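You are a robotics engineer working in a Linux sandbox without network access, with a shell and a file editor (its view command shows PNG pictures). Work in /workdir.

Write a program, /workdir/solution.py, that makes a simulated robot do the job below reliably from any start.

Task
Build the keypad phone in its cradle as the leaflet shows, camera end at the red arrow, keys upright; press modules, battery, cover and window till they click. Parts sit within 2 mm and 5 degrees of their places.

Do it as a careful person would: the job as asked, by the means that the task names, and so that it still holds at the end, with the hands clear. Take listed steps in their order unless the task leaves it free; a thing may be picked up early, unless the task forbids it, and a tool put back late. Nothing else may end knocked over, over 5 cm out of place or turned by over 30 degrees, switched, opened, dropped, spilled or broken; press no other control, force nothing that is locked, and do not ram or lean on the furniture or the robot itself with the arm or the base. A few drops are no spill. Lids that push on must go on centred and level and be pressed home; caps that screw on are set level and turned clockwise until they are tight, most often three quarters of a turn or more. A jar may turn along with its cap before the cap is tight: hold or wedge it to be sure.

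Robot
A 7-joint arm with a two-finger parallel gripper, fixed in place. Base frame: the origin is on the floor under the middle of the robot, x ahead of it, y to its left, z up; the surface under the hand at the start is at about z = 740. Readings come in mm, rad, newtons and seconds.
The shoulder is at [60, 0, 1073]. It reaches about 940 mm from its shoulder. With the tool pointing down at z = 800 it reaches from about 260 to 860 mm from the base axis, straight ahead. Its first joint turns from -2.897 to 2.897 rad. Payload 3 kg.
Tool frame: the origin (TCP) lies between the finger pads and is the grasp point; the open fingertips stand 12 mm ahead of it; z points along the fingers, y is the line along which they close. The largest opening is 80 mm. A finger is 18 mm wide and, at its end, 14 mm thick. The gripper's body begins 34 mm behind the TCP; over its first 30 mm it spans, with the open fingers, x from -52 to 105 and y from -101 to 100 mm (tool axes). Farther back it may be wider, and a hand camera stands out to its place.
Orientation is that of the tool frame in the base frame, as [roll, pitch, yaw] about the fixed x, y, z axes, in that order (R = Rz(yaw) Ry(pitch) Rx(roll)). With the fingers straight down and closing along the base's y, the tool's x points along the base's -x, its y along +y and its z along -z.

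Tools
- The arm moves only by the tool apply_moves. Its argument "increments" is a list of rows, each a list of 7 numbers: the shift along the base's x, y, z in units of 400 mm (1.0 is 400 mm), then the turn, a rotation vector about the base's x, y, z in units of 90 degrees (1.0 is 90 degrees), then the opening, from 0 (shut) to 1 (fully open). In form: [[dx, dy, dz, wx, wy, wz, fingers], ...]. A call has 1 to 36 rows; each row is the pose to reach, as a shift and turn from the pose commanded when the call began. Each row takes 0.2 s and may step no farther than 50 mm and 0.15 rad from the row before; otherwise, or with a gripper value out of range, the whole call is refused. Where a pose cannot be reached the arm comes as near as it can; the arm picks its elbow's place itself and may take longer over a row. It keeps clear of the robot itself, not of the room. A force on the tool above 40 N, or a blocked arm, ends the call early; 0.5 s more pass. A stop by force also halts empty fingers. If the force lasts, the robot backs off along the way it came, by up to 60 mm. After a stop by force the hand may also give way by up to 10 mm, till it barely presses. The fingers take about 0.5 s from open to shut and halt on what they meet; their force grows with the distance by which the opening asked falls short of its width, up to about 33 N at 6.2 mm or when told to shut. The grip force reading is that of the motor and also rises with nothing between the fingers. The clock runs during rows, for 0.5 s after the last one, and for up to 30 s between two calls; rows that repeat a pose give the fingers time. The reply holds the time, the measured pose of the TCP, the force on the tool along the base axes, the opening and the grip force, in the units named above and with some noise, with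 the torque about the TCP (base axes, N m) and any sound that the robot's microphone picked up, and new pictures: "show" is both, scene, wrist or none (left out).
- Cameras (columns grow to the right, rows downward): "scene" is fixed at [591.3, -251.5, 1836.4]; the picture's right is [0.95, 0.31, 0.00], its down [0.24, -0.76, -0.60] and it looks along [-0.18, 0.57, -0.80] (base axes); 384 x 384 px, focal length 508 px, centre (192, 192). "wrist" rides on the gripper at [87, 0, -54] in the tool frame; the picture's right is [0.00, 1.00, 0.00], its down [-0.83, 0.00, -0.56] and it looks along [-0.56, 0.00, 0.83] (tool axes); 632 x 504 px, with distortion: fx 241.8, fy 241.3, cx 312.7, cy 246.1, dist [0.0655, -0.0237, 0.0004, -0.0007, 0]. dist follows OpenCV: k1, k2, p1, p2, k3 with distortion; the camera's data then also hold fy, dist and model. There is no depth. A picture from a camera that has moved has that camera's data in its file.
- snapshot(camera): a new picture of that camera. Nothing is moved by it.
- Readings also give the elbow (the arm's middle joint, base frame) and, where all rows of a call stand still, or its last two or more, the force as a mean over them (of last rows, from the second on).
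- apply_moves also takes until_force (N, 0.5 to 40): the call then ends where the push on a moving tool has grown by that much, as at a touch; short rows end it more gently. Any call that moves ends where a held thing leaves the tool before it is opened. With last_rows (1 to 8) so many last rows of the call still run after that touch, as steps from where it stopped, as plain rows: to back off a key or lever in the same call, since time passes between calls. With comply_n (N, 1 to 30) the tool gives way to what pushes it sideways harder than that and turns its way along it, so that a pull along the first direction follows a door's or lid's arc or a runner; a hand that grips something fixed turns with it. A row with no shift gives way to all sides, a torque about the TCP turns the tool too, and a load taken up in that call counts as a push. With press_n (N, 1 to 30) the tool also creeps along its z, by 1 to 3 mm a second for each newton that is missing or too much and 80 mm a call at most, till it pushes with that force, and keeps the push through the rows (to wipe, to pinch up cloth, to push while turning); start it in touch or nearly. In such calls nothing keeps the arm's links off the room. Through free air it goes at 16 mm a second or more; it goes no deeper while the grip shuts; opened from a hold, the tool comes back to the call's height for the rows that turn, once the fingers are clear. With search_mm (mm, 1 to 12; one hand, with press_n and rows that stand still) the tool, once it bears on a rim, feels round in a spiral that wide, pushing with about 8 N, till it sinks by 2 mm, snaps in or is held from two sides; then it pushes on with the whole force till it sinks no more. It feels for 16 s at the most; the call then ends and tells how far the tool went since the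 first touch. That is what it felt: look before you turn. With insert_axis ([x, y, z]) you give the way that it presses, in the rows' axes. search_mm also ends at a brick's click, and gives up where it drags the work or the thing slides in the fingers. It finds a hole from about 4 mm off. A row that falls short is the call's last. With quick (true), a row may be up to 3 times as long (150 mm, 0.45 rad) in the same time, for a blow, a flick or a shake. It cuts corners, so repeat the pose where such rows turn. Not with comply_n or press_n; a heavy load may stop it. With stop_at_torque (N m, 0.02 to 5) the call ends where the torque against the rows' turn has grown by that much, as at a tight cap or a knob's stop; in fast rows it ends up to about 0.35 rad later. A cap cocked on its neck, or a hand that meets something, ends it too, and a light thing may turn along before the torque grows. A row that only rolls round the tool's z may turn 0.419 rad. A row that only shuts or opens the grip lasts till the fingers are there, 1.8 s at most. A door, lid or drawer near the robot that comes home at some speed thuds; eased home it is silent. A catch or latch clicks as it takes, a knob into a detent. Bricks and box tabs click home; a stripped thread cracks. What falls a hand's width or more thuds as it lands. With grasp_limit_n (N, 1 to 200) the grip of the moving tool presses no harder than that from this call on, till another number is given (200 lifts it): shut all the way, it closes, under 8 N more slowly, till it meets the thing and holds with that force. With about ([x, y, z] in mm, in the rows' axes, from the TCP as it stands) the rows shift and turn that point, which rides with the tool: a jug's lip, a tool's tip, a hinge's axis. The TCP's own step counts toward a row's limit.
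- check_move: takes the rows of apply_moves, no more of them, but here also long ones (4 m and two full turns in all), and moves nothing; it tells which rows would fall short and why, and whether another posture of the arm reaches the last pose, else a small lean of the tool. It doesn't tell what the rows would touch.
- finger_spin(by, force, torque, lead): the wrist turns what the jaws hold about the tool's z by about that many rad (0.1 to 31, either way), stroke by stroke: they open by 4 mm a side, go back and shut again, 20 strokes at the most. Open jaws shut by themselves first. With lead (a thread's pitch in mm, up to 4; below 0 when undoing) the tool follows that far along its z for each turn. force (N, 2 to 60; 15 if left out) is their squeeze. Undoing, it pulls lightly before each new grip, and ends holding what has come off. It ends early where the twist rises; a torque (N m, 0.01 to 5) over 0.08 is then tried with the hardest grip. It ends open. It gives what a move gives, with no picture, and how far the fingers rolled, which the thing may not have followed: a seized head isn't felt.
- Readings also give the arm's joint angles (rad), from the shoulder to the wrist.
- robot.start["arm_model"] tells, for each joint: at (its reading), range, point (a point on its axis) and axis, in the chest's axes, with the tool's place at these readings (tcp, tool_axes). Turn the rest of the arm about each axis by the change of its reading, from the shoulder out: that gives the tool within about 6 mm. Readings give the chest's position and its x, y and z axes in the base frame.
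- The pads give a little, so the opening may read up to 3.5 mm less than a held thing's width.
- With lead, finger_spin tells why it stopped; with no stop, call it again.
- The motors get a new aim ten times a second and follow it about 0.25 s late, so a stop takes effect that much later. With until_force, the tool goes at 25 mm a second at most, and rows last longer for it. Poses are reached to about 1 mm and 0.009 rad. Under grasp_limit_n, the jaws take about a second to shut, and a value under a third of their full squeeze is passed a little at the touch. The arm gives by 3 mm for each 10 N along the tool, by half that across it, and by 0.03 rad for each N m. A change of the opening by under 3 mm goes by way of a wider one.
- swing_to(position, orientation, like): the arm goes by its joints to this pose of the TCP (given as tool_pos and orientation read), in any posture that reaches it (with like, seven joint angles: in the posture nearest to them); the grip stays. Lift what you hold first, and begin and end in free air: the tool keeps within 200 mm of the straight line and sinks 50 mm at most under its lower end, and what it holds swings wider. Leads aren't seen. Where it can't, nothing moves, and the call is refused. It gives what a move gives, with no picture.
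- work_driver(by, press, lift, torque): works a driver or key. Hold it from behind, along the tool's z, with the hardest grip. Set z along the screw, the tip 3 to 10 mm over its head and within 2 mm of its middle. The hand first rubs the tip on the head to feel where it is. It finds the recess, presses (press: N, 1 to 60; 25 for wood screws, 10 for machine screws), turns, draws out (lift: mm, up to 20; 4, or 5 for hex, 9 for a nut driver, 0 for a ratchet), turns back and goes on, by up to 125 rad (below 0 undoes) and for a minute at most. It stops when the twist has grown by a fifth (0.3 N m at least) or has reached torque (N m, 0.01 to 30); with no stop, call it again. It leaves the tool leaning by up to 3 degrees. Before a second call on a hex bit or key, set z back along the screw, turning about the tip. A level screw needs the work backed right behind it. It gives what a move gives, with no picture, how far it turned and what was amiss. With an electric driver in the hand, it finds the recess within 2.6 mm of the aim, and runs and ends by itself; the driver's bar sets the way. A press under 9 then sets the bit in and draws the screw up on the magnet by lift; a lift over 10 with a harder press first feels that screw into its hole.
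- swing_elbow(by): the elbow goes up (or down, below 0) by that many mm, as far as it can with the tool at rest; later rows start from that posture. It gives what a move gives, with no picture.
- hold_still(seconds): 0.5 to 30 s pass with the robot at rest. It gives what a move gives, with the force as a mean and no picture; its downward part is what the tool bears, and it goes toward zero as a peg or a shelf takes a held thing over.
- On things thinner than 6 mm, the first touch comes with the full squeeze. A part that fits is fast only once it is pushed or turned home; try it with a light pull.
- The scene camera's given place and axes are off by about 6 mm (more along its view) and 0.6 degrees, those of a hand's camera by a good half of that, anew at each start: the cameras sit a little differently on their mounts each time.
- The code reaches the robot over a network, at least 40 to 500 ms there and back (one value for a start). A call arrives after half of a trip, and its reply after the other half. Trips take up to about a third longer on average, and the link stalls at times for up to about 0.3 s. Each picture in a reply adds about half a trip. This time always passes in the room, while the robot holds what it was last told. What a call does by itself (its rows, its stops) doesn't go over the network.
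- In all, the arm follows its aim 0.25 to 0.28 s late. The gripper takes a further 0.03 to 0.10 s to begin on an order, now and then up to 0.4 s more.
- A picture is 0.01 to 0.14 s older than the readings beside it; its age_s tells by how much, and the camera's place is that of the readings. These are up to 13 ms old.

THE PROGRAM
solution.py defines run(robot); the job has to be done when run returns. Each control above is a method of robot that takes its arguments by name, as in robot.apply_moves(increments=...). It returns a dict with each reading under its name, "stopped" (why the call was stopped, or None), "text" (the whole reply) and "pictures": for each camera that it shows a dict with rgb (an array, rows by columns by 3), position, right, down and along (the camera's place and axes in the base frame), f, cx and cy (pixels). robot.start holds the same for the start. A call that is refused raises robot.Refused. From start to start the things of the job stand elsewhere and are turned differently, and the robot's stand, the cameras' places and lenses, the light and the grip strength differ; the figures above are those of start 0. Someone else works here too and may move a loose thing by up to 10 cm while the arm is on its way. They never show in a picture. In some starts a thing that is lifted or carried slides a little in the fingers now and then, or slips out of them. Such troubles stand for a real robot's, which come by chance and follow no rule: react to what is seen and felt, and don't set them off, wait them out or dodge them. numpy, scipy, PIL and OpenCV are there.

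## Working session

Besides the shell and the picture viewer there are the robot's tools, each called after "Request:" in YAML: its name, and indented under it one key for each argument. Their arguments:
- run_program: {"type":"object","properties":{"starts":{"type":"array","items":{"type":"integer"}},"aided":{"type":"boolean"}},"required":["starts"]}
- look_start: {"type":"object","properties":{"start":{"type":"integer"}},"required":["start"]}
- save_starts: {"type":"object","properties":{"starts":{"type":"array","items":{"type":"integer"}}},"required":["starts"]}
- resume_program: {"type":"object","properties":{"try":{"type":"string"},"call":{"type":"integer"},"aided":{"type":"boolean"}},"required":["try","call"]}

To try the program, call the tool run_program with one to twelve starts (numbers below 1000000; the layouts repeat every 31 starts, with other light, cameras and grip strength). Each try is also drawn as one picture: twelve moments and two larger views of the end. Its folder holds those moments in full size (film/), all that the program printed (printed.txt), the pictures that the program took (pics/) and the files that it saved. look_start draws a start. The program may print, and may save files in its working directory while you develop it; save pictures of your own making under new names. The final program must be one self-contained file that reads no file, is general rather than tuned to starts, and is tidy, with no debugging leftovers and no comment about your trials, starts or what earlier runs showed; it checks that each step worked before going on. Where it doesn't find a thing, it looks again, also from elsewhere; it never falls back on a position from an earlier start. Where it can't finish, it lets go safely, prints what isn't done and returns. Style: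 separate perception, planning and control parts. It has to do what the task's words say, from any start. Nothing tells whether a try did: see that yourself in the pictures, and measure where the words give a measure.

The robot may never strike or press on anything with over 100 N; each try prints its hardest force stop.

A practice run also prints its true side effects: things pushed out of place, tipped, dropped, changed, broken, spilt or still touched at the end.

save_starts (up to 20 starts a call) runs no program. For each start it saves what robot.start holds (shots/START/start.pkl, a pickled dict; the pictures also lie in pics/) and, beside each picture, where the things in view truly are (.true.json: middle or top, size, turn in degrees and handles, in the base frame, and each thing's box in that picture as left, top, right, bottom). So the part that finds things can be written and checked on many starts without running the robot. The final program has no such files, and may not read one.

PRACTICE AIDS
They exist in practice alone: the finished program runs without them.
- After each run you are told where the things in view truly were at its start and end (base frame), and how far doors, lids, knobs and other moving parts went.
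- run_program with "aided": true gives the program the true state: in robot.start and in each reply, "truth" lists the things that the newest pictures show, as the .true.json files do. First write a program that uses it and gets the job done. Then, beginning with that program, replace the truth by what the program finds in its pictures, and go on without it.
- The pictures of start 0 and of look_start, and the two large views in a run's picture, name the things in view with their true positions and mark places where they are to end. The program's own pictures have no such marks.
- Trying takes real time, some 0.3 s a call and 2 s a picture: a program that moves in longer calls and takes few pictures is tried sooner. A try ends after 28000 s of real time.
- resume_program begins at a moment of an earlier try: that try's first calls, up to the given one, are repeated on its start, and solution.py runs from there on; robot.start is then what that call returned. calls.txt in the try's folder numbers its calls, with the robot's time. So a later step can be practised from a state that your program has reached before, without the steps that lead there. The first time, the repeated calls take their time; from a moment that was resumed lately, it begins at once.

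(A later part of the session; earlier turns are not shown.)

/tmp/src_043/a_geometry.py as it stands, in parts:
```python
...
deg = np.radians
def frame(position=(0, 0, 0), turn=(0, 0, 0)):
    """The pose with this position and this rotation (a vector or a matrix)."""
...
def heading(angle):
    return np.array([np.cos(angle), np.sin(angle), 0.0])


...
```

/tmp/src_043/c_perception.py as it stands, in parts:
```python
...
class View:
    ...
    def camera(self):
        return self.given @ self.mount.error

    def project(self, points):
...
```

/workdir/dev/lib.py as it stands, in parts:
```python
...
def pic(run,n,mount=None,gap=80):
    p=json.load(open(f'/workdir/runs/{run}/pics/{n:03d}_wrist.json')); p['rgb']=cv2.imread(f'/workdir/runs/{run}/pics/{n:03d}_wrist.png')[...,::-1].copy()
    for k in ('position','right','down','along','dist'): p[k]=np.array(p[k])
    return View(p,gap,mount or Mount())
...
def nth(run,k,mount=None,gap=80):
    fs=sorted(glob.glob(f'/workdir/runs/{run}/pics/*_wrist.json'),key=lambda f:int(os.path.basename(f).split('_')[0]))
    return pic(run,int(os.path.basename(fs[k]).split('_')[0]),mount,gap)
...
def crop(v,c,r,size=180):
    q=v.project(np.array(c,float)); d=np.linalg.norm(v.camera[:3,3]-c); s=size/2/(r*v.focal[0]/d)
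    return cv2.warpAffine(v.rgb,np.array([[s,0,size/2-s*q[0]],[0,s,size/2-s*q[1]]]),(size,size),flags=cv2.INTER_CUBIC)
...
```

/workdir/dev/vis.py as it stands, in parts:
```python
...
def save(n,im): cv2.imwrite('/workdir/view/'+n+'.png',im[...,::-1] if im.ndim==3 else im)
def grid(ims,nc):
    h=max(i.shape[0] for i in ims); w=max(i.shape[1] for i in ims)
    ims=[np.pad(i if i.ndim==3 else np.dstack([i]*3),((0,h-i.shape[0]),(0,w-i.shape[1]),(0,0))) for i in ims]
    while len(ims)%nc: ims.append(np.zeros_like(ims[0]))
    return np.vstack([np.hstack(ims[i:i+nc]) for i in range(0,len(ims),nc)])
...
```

Request:
run_program:
  starts: [100,101,102,103,104,105,106,107,108,109]

```text
start 100: the program ran to its end; ended at 675 s after 408 calls; force stops 0; side effects: none; picture: runs/043_start100/film.png
truly, at the start (base frame, mm): back shell middle [415.0, 623.0, 751.0], turned 123.0 degrees; main board middle [335.0, 674.0, 756.0], turned -49.0 degrees; number keypad middle [492.0, 313.0, 758.0], turned -44.0 degrees; call keypad middle [560.0, 248.0, 758.0], turned -44.0 degrees; charging port middle [214.0, 524.0, 756.0], turned -49.0 degrees; flat battery middle [286.0, 486.0, 757.0], turned -49.0 degrees; vibration motor middle [168.0, 577.0, 756.0], turned -49.0 degrees; loudspeaker middle [260.0, 563.0, 756.0], turned -49.0 degrees; square camera middle [214.0, 616.0, 756.0], turned -49.0 degrees; display middle [605.0, 316.0, 757.0], turned -44.0 degrees; earpiece middle [652.0, 271.0, 757.0], turned -44.0 degrees; front cover middle [609.0, 436.0, 750.0], turned -44.0 degrees; screen window middle [688.0, 375.0, 755.0], turned -44.0 degrees; black audio lead middle [123.0, 731.0, 742.0]; parts board middle [306.0, 593.0, 747.0],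 turned -49.0 degrees; black audio lead middle [57.0, 796.0, 742.0]
truly, at the end (base frame, mm): back shell middle [488.0, 488.0, 758.0], turned -45.0 degrees; number keypad middle [464.0, 465.0, 766.0], turned -45.0 degrees; call keypad middle [486.0, 487.0, 766.0], turned -45.0 degrees; display middle [508.0, 509.0, 764.0], turned -44.0 degrees; front cover middle [488.0, 488.0, 766.0], turned -45.0 degrees; screen window middle [508.0, 508.0, 770.0], turned -45.0 degrees; parts board middle [606.0, 336.0, 747.0], turned -44.0 degrees; parts board middle [306.0, 593.0, 747.0], turned -49.0 degrees; leaflet middle [666.0, 675.0, 873.0], turned -40.0 degrees
The phone is assembled.

start 101: the program ran to its end; ended at 851 s after 377 calls; force stops 0; side effects: none; picture: runs/043_start101/film.png
truly, at the start (base frame, mm): back shell middle [373.0, 649.0, 751.0], turned -44.0 degrees; main board middle [294.0, 726.0, 756.0], turned -44.0 degrees; number keypad middle [420.0, 387.0, 758.0], turned -44.0 degrees; call keypad middle [488.0, 321.0, 758.0], turned -44.0 degrees; charging port middle [187.0, 565.0, 756.0], turned -44.0 degrees; flat battery middle [261.0, 535.0, 757.0], turned -44.0 degrees; loudspeaker middle [229.0, 608.0, 756.0], turned -44.0 degrees; display middle [533.0, 388.0, 757.0], turned -44.0 degrees; earpiece middle [579.0, 343.0, 757.0], turned -44.0 degrees; front cover middle [539.0, 509.0, 750.0], turned -44.0 degrees; screen window middle [617.0, 446.0, 755.0], turned -44.0 degrees
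truly, at the end (base frame, mm): back shell middle [417.0, 559.0, 758.0], turned -45.0 degrees; number keypad middle [393.0, 536.0, 766.0], turned -45.0 degrees; call keypad middle [415.0, 557.0, 766.0], turned -45.0 degrees; display middle [436.0, 579.0, 764.0], turned -45.0 degrees; front cover middle [417.0, 559.0, 766.0], turned -45.0 degrees; screen window middle [437.0, 579.0, 770.0], turned -44.0 degrees; parts board middle [273.0, 642.0, 747.0], turned -44.0 degrees; parts board middle [534.0, 408.0, 747.0], turned -44.0 degrees; leaflet middle [559.0, 786.0, 873.0], turned -40.0 degrees
The phone is assembled.

start 102: the program ran to its end; ended at 821 s after 391 calls; force stops 0; side effects: none; picture: runs/043_start102/film.png
truly, at the start (base frame, mm): back shell middle [412.0, 709.0, 751.0], turned 108.0 degrees; main board middle [301.0, 784.0, 756.0], turned -43.0 degrees; number keypad middle [438.0, 431.0, 758.0], turned -45.0 degrees; call keypad middle [506.0, 364.0, 758.0], turned -45.0 degrees; charging port middle [197.0, 621.0, 756.0], turned -43.0 degrees; flat battery middle [272.0, 592.0, 757.0], turned -43.0 degrees; loudspeaker middle [238.0, 665.0, 756.0], turned -43.0 degrees; square camera middle [187.0, 713.0, 756.0], turned -43.0 degrees; display middle [552.0, 431.0, 757.0], turned -45.0 degrees; earpiece middle [598.0, 385.0, 757.0], turned -45.0 degrees; front cover middle [581.0, 625.0, 748.0], turned -135.0 degrees; screen window middle [636.0, 488.0, 755.0], turned -45.0 degrees; parts board middle [553.0, 451.0, 747.0], turned -45.0 degrees
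truly, at the end (base frame, mm): back shell middle [453.0, 594.0, 758.0], turned -45.0 degrees; number keypad middle [429.0, 571.0, 766.0], turned -45.0 degrees; call keypad middle [451.0, 593.0, 766.0], turned -46.0 degrees; display middle [473.0, 615.0, 764.0], turned -45.0 degrees; front cover middle [453.0, 594.0, 766.0], turned -45.0 degrees; screen window middle [473.0, 614.0, 770.0], turned -44.0 degrees; parts board middle [553.0, 451.0, 747.0], turned -45.0 degrees; parts board middle [281.0, 700.0, 747.0], turned -43.0 degrees; leaflet middle [606.0, 825.0, 873.0], turned -45.0 degrees
The phone is assembled.

start 103: the program ran to its end; ended at 1517 s after 567 calls; force stops 0; side effects: none; picture: runs/043_start103/film.png
truly, at the start (base frame, mm): back shell middle [359.0, 578.0, 751.0], turned -46.0 degrees; main board middle [283.0, 657.0, 756.0], turned -46.0 degrees; number keypad middle [401.0, 321.0, 758.0], turned -54.0 degrees; call keypad middle [456.0, 244.0, 758.0], turned -54.0 degrees; charging port middle [171.0, 500.0, 756.0], turned -46.0 degrees; flat battery middle [245.0, 467.0, 757.0], turned -46.0 degrees; vibration motor middle [122.0, 550.0, 756.0], turned -46.0 degrees; loudspeaker middle [214.0, 541.0, 756.0], turned -46.0 degrees; square camera middle [165.0, 592.0, 756.0], turned -46.0 degrees; display middle [512.0, 303.0, 757.0], turned -54.0 degrees; earpiece middle [550.0, 251.0, 757.0], turned -54.0 degrees; front cover middle [488.0, 395.0, 750.0], turned 113.0 degrees; screen window middle [605.0, 346.0, 755.0], turned -54.0 degrees; parts board middle [259.0, 574.0, 747.0], turned -46.0 degrees; parts board middle [517.0, 323.0, 747.0], turned -54.0 degrees
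truly, at the end (base frame, mm): back shell middle [417.0, 488.0, 758.0], turned -45.0 degrees; number keypad middle [394.0, 464.0, 766.0], turned -45.0 degrees; call keypad middle [416.0, 486.0, 766.0], turned -45.0 degrees; display middle [438.0, 508.0, 764.0], turned -45.0 degrees; front cover middle [417.0, 488.0, 766.0], turned -45.0 degrees; screen window middle [437.0, 508.0, 770.0], turned -45.0 degrees; parts board middle [259.0, 574.0, 747.0], turned -46.0 degrees; parts board middle [517.0, 323.0, 747.0], turned -54.0 degrees; leaflet middle [646.0, 620.0, 873.0], turned -45.0 degrees
The phone is assembled.

start 104: the program ran to its end; ended at 880 s after 391 calls; force stops 0; side effects: none; picture: runs/043_start104/film.png
truly, at the start (base frame, mm): back shell middle [454.0, 699.0, 751.0], turned -45.0 degrees; main board middle [376.0, 777.0, 756.0], turned -45.0 degrees; number keypad middle [487.0, 436.0, 758.0], turned -51.0 degrees; call keypad middle [547.0, 361.0, 758.0], turned -51.0 degrees; charging port middle [266.0, 618.0, 756.0], turned -45.0 degrees; flat battery middle [341.0, 586.0, 757.0], turned -45.0 degrees; loudspeaker middle [309.0, 661.0, 756.0], turned -45.0 degrees; display middle [600.0, 423.0, 757.0], turned -51.0 degrees; earpiece middle [640.0, 372.0, 757.0], turned -51.0 degrees; front cover middle [603.0, 539.0, 750.0], turned -32.0 degrees; screen window middle [690.0, 470.0, 755.0], turned -51.0 degrees; parts board middle [603.0, 442.0, 747.0], turned -51.0 degrees
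truly, at the end (base frame, mm): back shell middle [523.0, 594.0, 758.0], turned -45.0 degrees; number keypad middle [499.0, 570.0, 766.0], turned -45.0 degrees; call keypad middle [521.0, 592.0, 766.0], turned -45.0 degrees; display middle [543.0, 614.0, 764.0], turned -45.0 degrees; front cover middle [523.0, 594.0, 766.0], turned -45.0 degrees; screen window middle [543.0, 614.0, 770.0], turned -45.0 degrees; parts board middle [603.0, 442.0, 747.0], turned -51.0 degrees; parts board middle [354.0, 694.0, 747.0], turned -45.0 degrees; leaflet middle [660.0, 830.0, 873.0], turned -43.0 degrees
The phone is assembled.

start 105: the program ran to its end; ended at 736 s after 380 calls; force stops 0; side effects: none; picture: runs/043_start105/film.png
truly, at the start (base frame, mm): back shell middle [436.0, 629.0, 751.0], turned -52.0 degrees; main board middle [368.0, 715.0, 756.0], turned -52.0 degrees; number keypad middle [504.0, 328.0, 758.0], turned -46.0 degrees; call keypad middle [570.0, 260.0, 758.0], turned -46.0 degrees; charging port middle [239.0, 571.0, 756.0], turned -52.0 degrees; flat battery middle [309.0, 530.0, 757.0], turned -52.0 degrees; vibration motor middle [197.0, 626.0, 756.0], turned -52.0 degrees; loudspeaker middle [287.0, 608.0, 756.0], turned -52.0 degrees; square camera middle [244.0, 663.0, 756.0], turned -52.0 degrees; display middle [617.0, 326.0, 757.0], turned -46.0 degrees; front cover middle [585.0, 442.0, 750.0], turned 140.0 degrees; screen window middle [703.0, 380.0, 755.0], turned -46.0 degrees; parts board middle [335.0, 635.0, 747.0], turned -52.0 degrees; black audio lead middle [158.0, 766.0, 742.0]
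truly, at the end (base frame, mm): back shell middle [523.0, 523.0, 758.0], turned -45.0 degrees; number keypad middle [500.0, 500.0, 766.0], turned -45.0 degrees; call keypad middle [522.0, 522.0, 766.0], turned -45.0 degrees; display middle [544.0, 544.0, 764.0], turned -45.0 degrees; front cover middle [523.0, 523.0, 766.0], turned -45.0 degrees; screen window middle [543.0, 544.0, 770.0], turned -44.0 degrees; parts board middle [619.0, 345.0, 747.0], turned -46.0 degrees; parts board middle [335.0, 635.0, 747.0], turned -52.0 degrees; leaflet middle [719.0, 696.0, 873.0], turned -50.0 degrees
The phone is assembled.

start 106: the program ran to its end; ended at 662 s after 368 calls; force stops 0; side effects: none; picture: runs/043_start106/film.png
truly, at the start (base frame, mm): back shell middle [446.0, 549.0, 751.0], turned -47.0 degrees; main board middle [371.0, 630.0, 756.0], turned -47.0 degrees; number keypad middle [534.0, 264.0, 758.0], turned -38.0 degrees; call keypad middle [609.0, 206.0, 758.0], turned -38.0 degrees; charging port middle [256.0, 475.0, 756.0], turned -47.0 degrees; flat battery middle [329.0, 440.0, 757.0], turned -47.0 degrees; vibration motor middle [208.0, 526.0, 756.0], turned -47.0 degrees; loudspeaker middle [300.0, 516.0, 756.0], turned -47.0 degrees; square camera middle [252.0, 567.0, 756.0], turned -47.0 degrees; display middle [646.0, 278.0, 757.0], turned -38.0 degrees; earpiece middle [698.0, 239.0, 757.0], turned -38.0 degrees; front cover middle [639.0, 399.0, 750.0], turned -38.0 degrees; screen window middle [724.0, 345.0, 755.0], turned -38.0 degrees; parts board middle [346.0, 547.0, 747.0], turned -47.0 degrees; black audio lead middle [158.0, 695.0, 742.0]
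truly, at the end (base frame, mm): back shell middle [524.0, 453.0, 758.0], turned -45.0 degrees; number keypad middle [500.0, 429.0, 766.0], turned -45.0 degrees; call keypad middle [523.0, 451.0, 766.0], turned -45.0 degrees; display middle [544.0, 473.0, 764.0], turned -45.0 degrees; front cover middle [524.0, 453.0, 766.0], turned -45.0 degrees; screen window middle [544.0, 473.0, 770.0], turned -45.0 degrees; parts board middle [346.0, 547.0, 747.0], turned -47.0 degrees; parts board middle [645.0, 298.0, 747.0], turned -38.0 degrees; leaflet middle [668.0, 677.0, 873.0], turned -47.0 degrees
The phone is assembled.

start 107: the program ran to its end; ended at 667 s after 376 calls; force stops 0; side effects: none; picture: runs/043_start107/film.png
truly, at the start (base frame, mm): back shell middle [492.0, 614.0, 751.0], turned 129.0 degrees; main board middle [410.0, 698.0, 756.0], turned -50.0 degrees; number keypad middle [507.0, 360.0, 758.0], turned -40.0 degrees; call keypad middle [579.0, 299.0, 758.0], turned -40.0 degrees; charging port middle [287.0, 550.0, 756.0], turned -50.0 degrees; flat battery middle [358.0, 511.0, 757.0], turned -50.0 degrees; vibration motor middle [242.0, 603.0, 756.0], turned -50.0 degrees; loudspeaker middle [333.0, 588.0, 756.0], turned -50.0 degrees; square camera middle [288.0, 642.0, 756.0], turned -50.0 degrees; display middle [619.0, 369.0, 757.0], turned -40.0 degrees; front cover middle [617.0, 490.0, 750.0], turned -40.0 degrees; screen window middle [700.0, 432.0, 755.0], turned -40.0 degrees
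truly, at the end (base frame, mm): back shell middle [523.0, 524.0, 758.0], turned -45.0 degrees; number keypad middle [500.0, 500.0, 766.0], turned -45.0 degrees; call keypad middle [522.0, 523.0, 766.0], turned -45.0 degrees; display middle [544.0, 544.0, 764.0], turned -45.0 degrees; front cover middle [523.0, 524.0, 766.0], turned -45.0 degrees; screen window middle [543.0, 544.0, 770.0], turned -45.0 degrees; parts board middle [619.0, 389.0, 747.0], turned -40.0 degrees; parts board middle [380.0, 617.0, 747.0], turned -50.0 degrees; leaflet middle [735.0, 705.0, 873.0], turned -46.0 degrees
The phone is assembled.

start 108: the program ran to its end; ended at 843 s after 389 calls; force stops 0; side effects: none; picture: runs/043_start108/film.png
truly, at the start (base frame, mm): back shell middle [316.0, 675.0, 751.0], turned -41.0 degrees; main board middle [225.0, 718.0, 756.0], turned -36.0 degrees; number keypad middle [354.0, 349.0, 758.0], turned -51.0 degrees; call keypad middle [414.0, 275.0, 758.0], turned -51.0 degrees; charging port middle [142.0, 543.0, 756.0], turned -36.0 degrees; flat battery middle [221.0, 524.0, 757.0], turned -36.0 degrees; vibration motor middle [86.0, 584.0, 756.0], turned -36.0 degrees; loudspeaker middle [177.0, 592.0, 756.0], turned -36.0 degrees; square camera middle [121.0, 632.0, 756.0], turned -36.0 degrees; display middle [467.0, 337.0, 757.0], turned -51.0 degrees; front cover middle [442.0, 433.0, 750.0], turned 146.0 degrees; screen window middle [557.0, 384.0, 755.0], turned -51.0 degrees; parts board middle [216.0, 632.0, 747.0], turned -36.0 degrees; black audio lead middle [17.0, 766.0, 742.0]; parts board middle [470.0, 357.0, 747.0], turned -51.0 degrees; black plug middle [122.0, 842.0, 744.0], turned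 -45.0 degrees
truly, at the end (base frame, mm): back shell middle [382.0, 524.0, 758.0], turned -45.0 degrees; number keypad middle [359.0, 500.0, 766.0], turned -45.0 degrees; call keypad middle [381.0, 522.0, 766.0], turned -45.0 degrees; display middle [403.0, 544.0, 764.0], turned -45.0 degrees; front cover middle [382.0, 524.0, 766.0], turned -45.0 degrees; screen window middle [402.0, 544.0, 770.0], turned -46.0 degrees; parts board middle [470.0, 357.0, 747.0], turned -51.0 degrees; parts board middle [216.0, 632.0, 747.0], turned -36.0 degrees; leaflet middle [588.0, 690.0, 873.0], turned -50.0 degrees
The phone is assembled.

start 109: the program ran to its end; ended at 3649 s after 829 calls; force stops 0; side effects: none; picture: runs/043_start109/film.png
truly, at the start (base frame, mm): back shell middle [318.0, 369.0, 746.0], turned 134.0 degrees; main board middle [290.0, 694.0, 756.0], turned -52.0 degrees; number keypad middle [393.0, 315.0, 758.0], turned -48.0 degrees; call keypad middle [456.0, 244.0, 758.0], turned -48.0 degrees; charging port middle [161.0, 550.0, 756.0], turned -52.0 degrees; flat battery middle [231.0, 509.0, 757.0], turned -52.0 degrees; vibration motor middle [118.0, 606.0, 756.0], turned -52.0 degrees; loudspeaker middle [209.0, 587.0, 756.0], turned -52.0 degrees; square camera middle [166.0, 642.0, 756.0], turned -52.0 degrees; display middle [506.0, 309.0, 757.0], turned -48.0 degrees; earpiece middle [549.0, 260.0, 757.0], turned -48.0 degrees; front cover middle [508.0, 447.0, 750.0], turned 146.0 degrees; screen window middle [593.0, 361.0, 755.0], turned -48.0 degrees; parts board middle [257.0, 614.0, 747.0], turned -52.0 degrees; parts board middle [508.0, 328.0, 747.0], turned -48.0 degrees
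truly, at the end (base frame, mm): back shell middle [417.0, 488.0, 758.0], turned -45.0 degrees; main board middle [417.0, 489.0, 761.0], turned -45.0 degrees; number keypad middle [394.0, 466.0, 766.0], turned -44.0 degrees; call keypad middle [424.0, 493.0, 771.0], turned -81.0 degrees; charging port middle [380.0, 451.0, 756.0], turned -47.0 degrees; display middle [437.0, 509.0, 764.0], turned -45.0 degrees; front cover middle [445.0, 492.0, 772.0], turned -90.0 degrees; screen window middle [524.0, 482.0, 746.0], turned -158.0 degrees; parts board middle [507.0, 327.0, 747.0], turned -48.0 degrees; parts board middle [257.0, 614.0, 747.0], turned -52.0 degrees; leaflet middle [614.0, 673.0, 873.0], turned -45.0 degrees
Not done: screen window
```

```bash
cd /workdir; cmp solution.py runs/043_start109/solution.py && echo same; cat runs/043_start109/printed.txt; ls runs/043_start109/pics | grep -c png
```

```text
same
Not done: screen window
502
```

View /workdir/runs/043_start109/film.png

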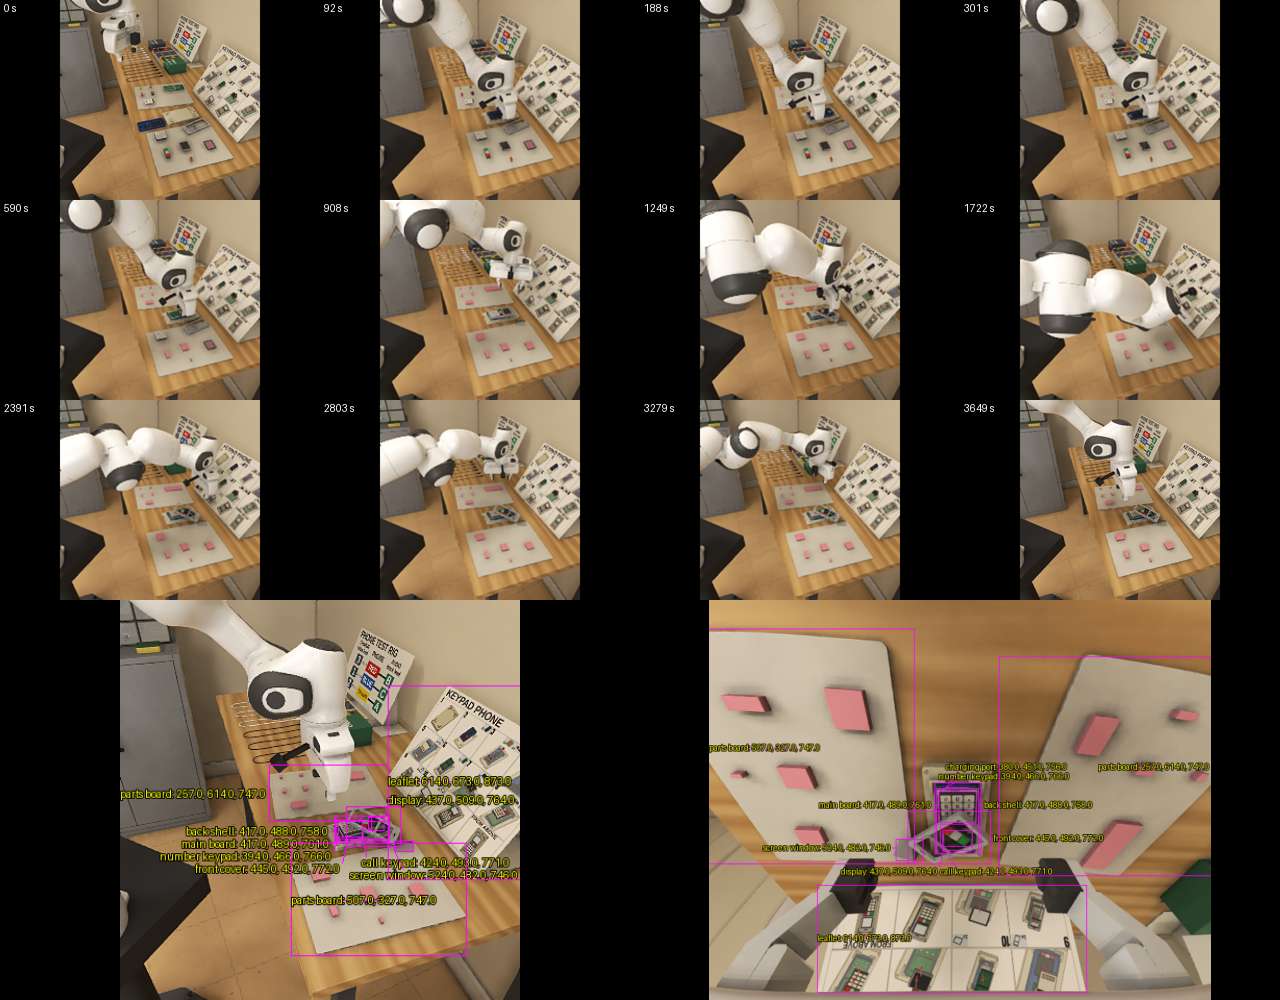

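```bash
cd /workdir/dev; export OMP_NUM_THREADS=1 OPENBLAS_NUM_THREADS=1; timeout 120 python - <<'E'
from lib import *
run='043_start109'
fs=sorted(glob.glob(f'/workdir/runs/{run}/pics/*_wrist.json'),key=lambda f:int(os.path.basename(f).split('_')[0]))
ims=[]
for f in fs:
    n=int(os.path.basename(f).split('_')[0])
    if n<335: continue
    v=pic(run,n); c=np.array([430,495,766.]); q=v.project(c)
    if not(60<q[0]<570 and 40<q[1]<400) or np.linalg.norm(v.camera[:3,3]-c)>260: continue
    im=crop(v,c,85,180); cv2.putText(im,str(n),(3,15),0,.5,(255,0,255),1); ims.append(im)
print(len(ims)); ims=ims[:27]+ims[27::max(1,(len(ims)-27)//27)][:27]
save('w109',grid(ims,9))
ims=[]
for s in range(100,109):
    r=f'043_start{s}'; v=nth(r,-1); c=(v.tool@frame((62,0,0)))[:3,3].copy(); c[2]=770
    im=crop(v,c-20*heading(deg(45)),80,330); cv2.putText(im,str(s),(3,15),0,.6,(255,0,255),2); ims.append(im)
save('ends',grid(ims,5))
E
```

```text
90
```

View /workdir/view/w109.png

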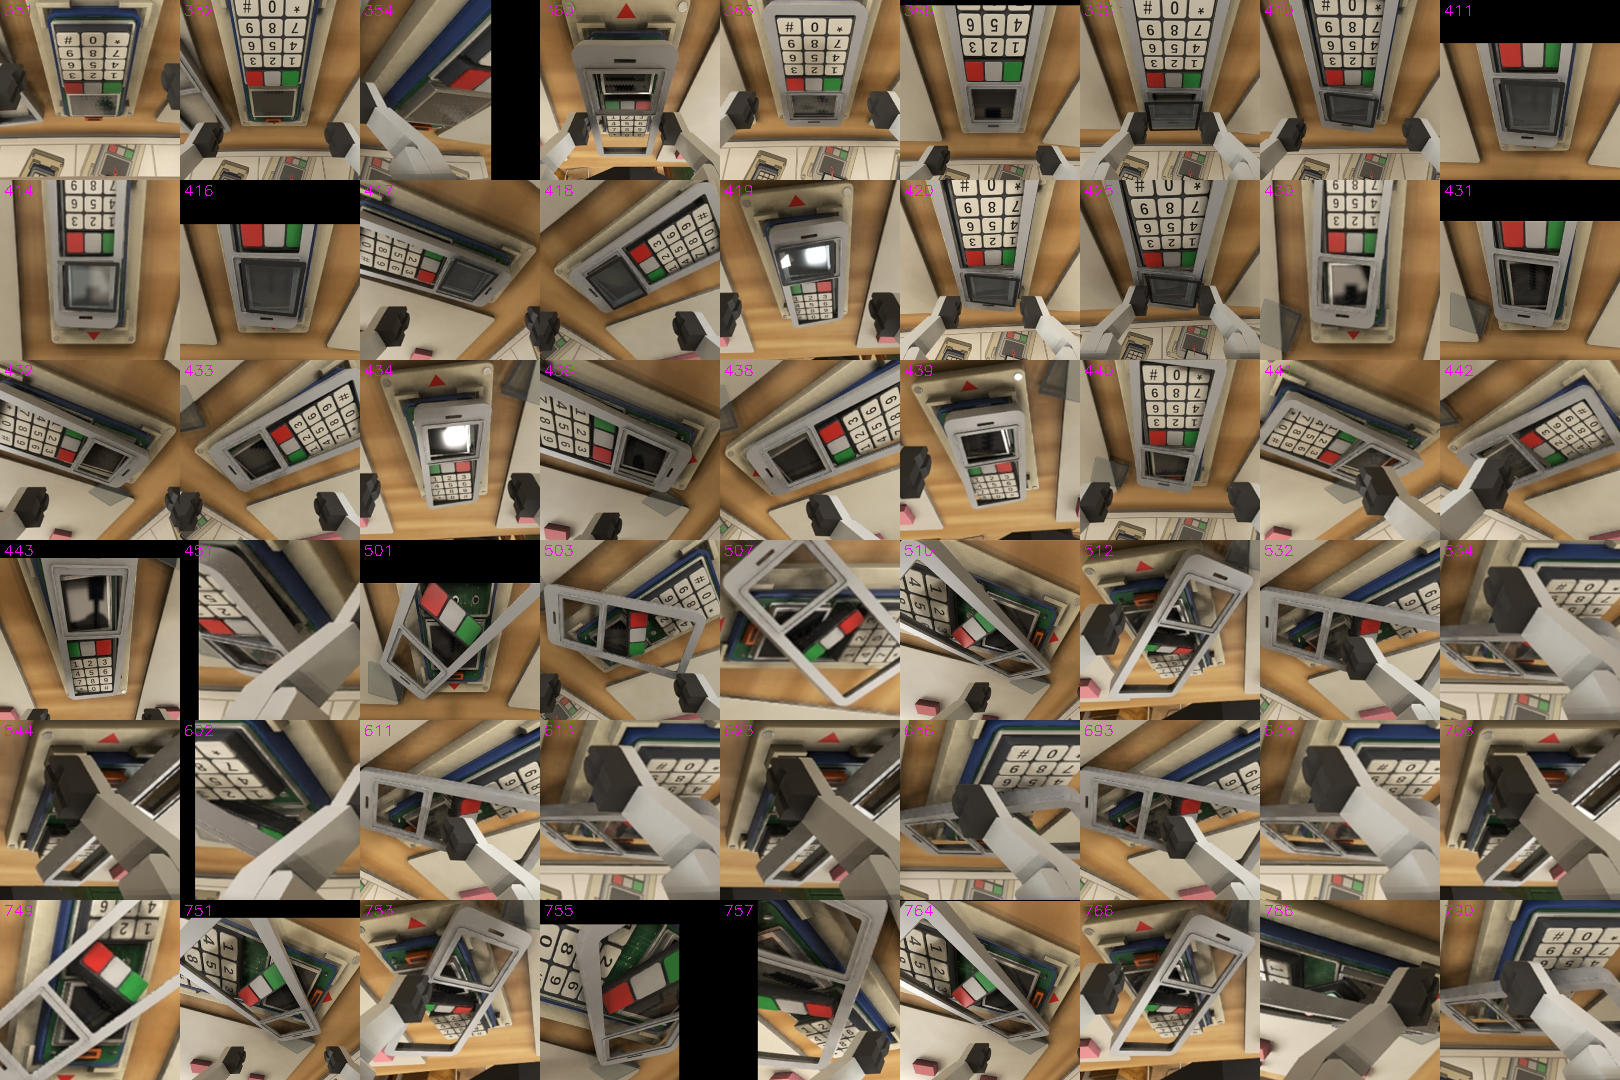

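View /workdir/view/ends.png

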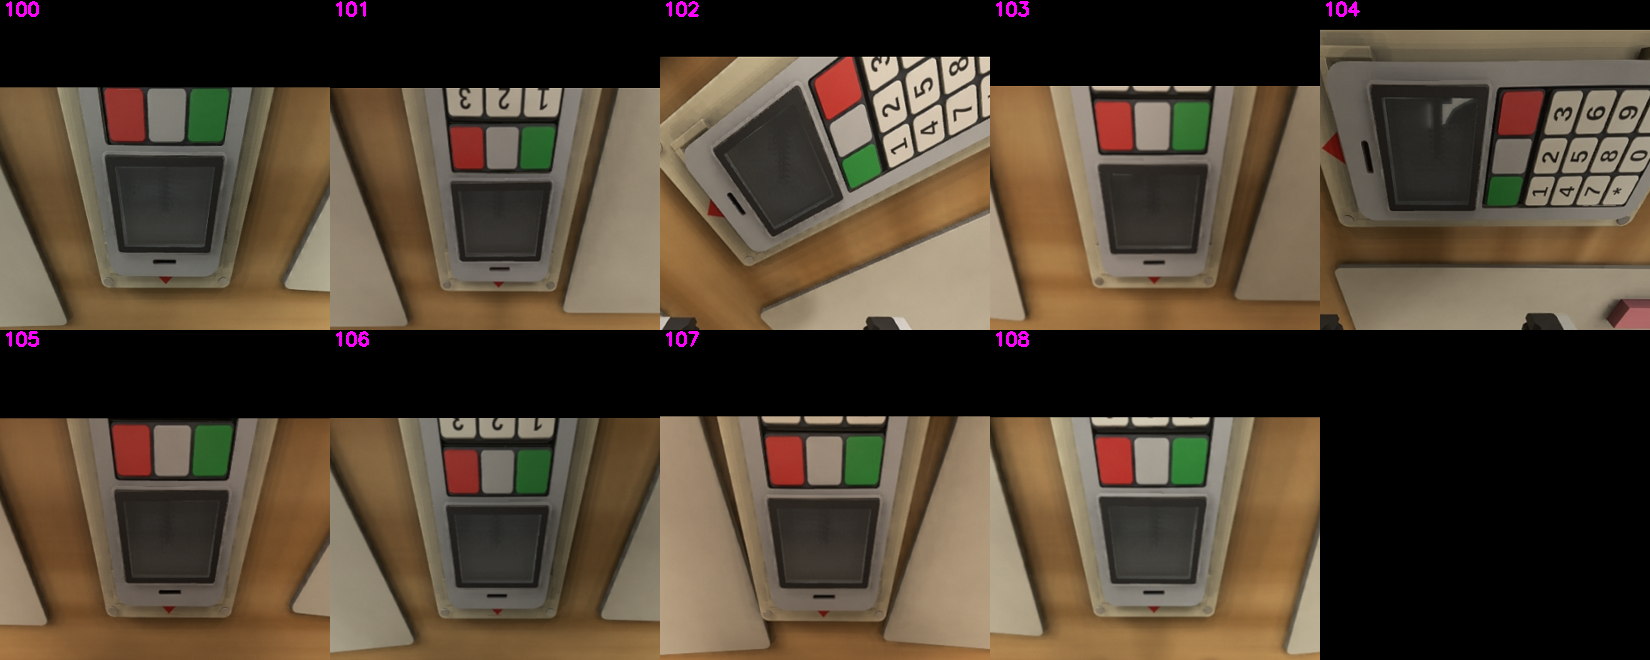

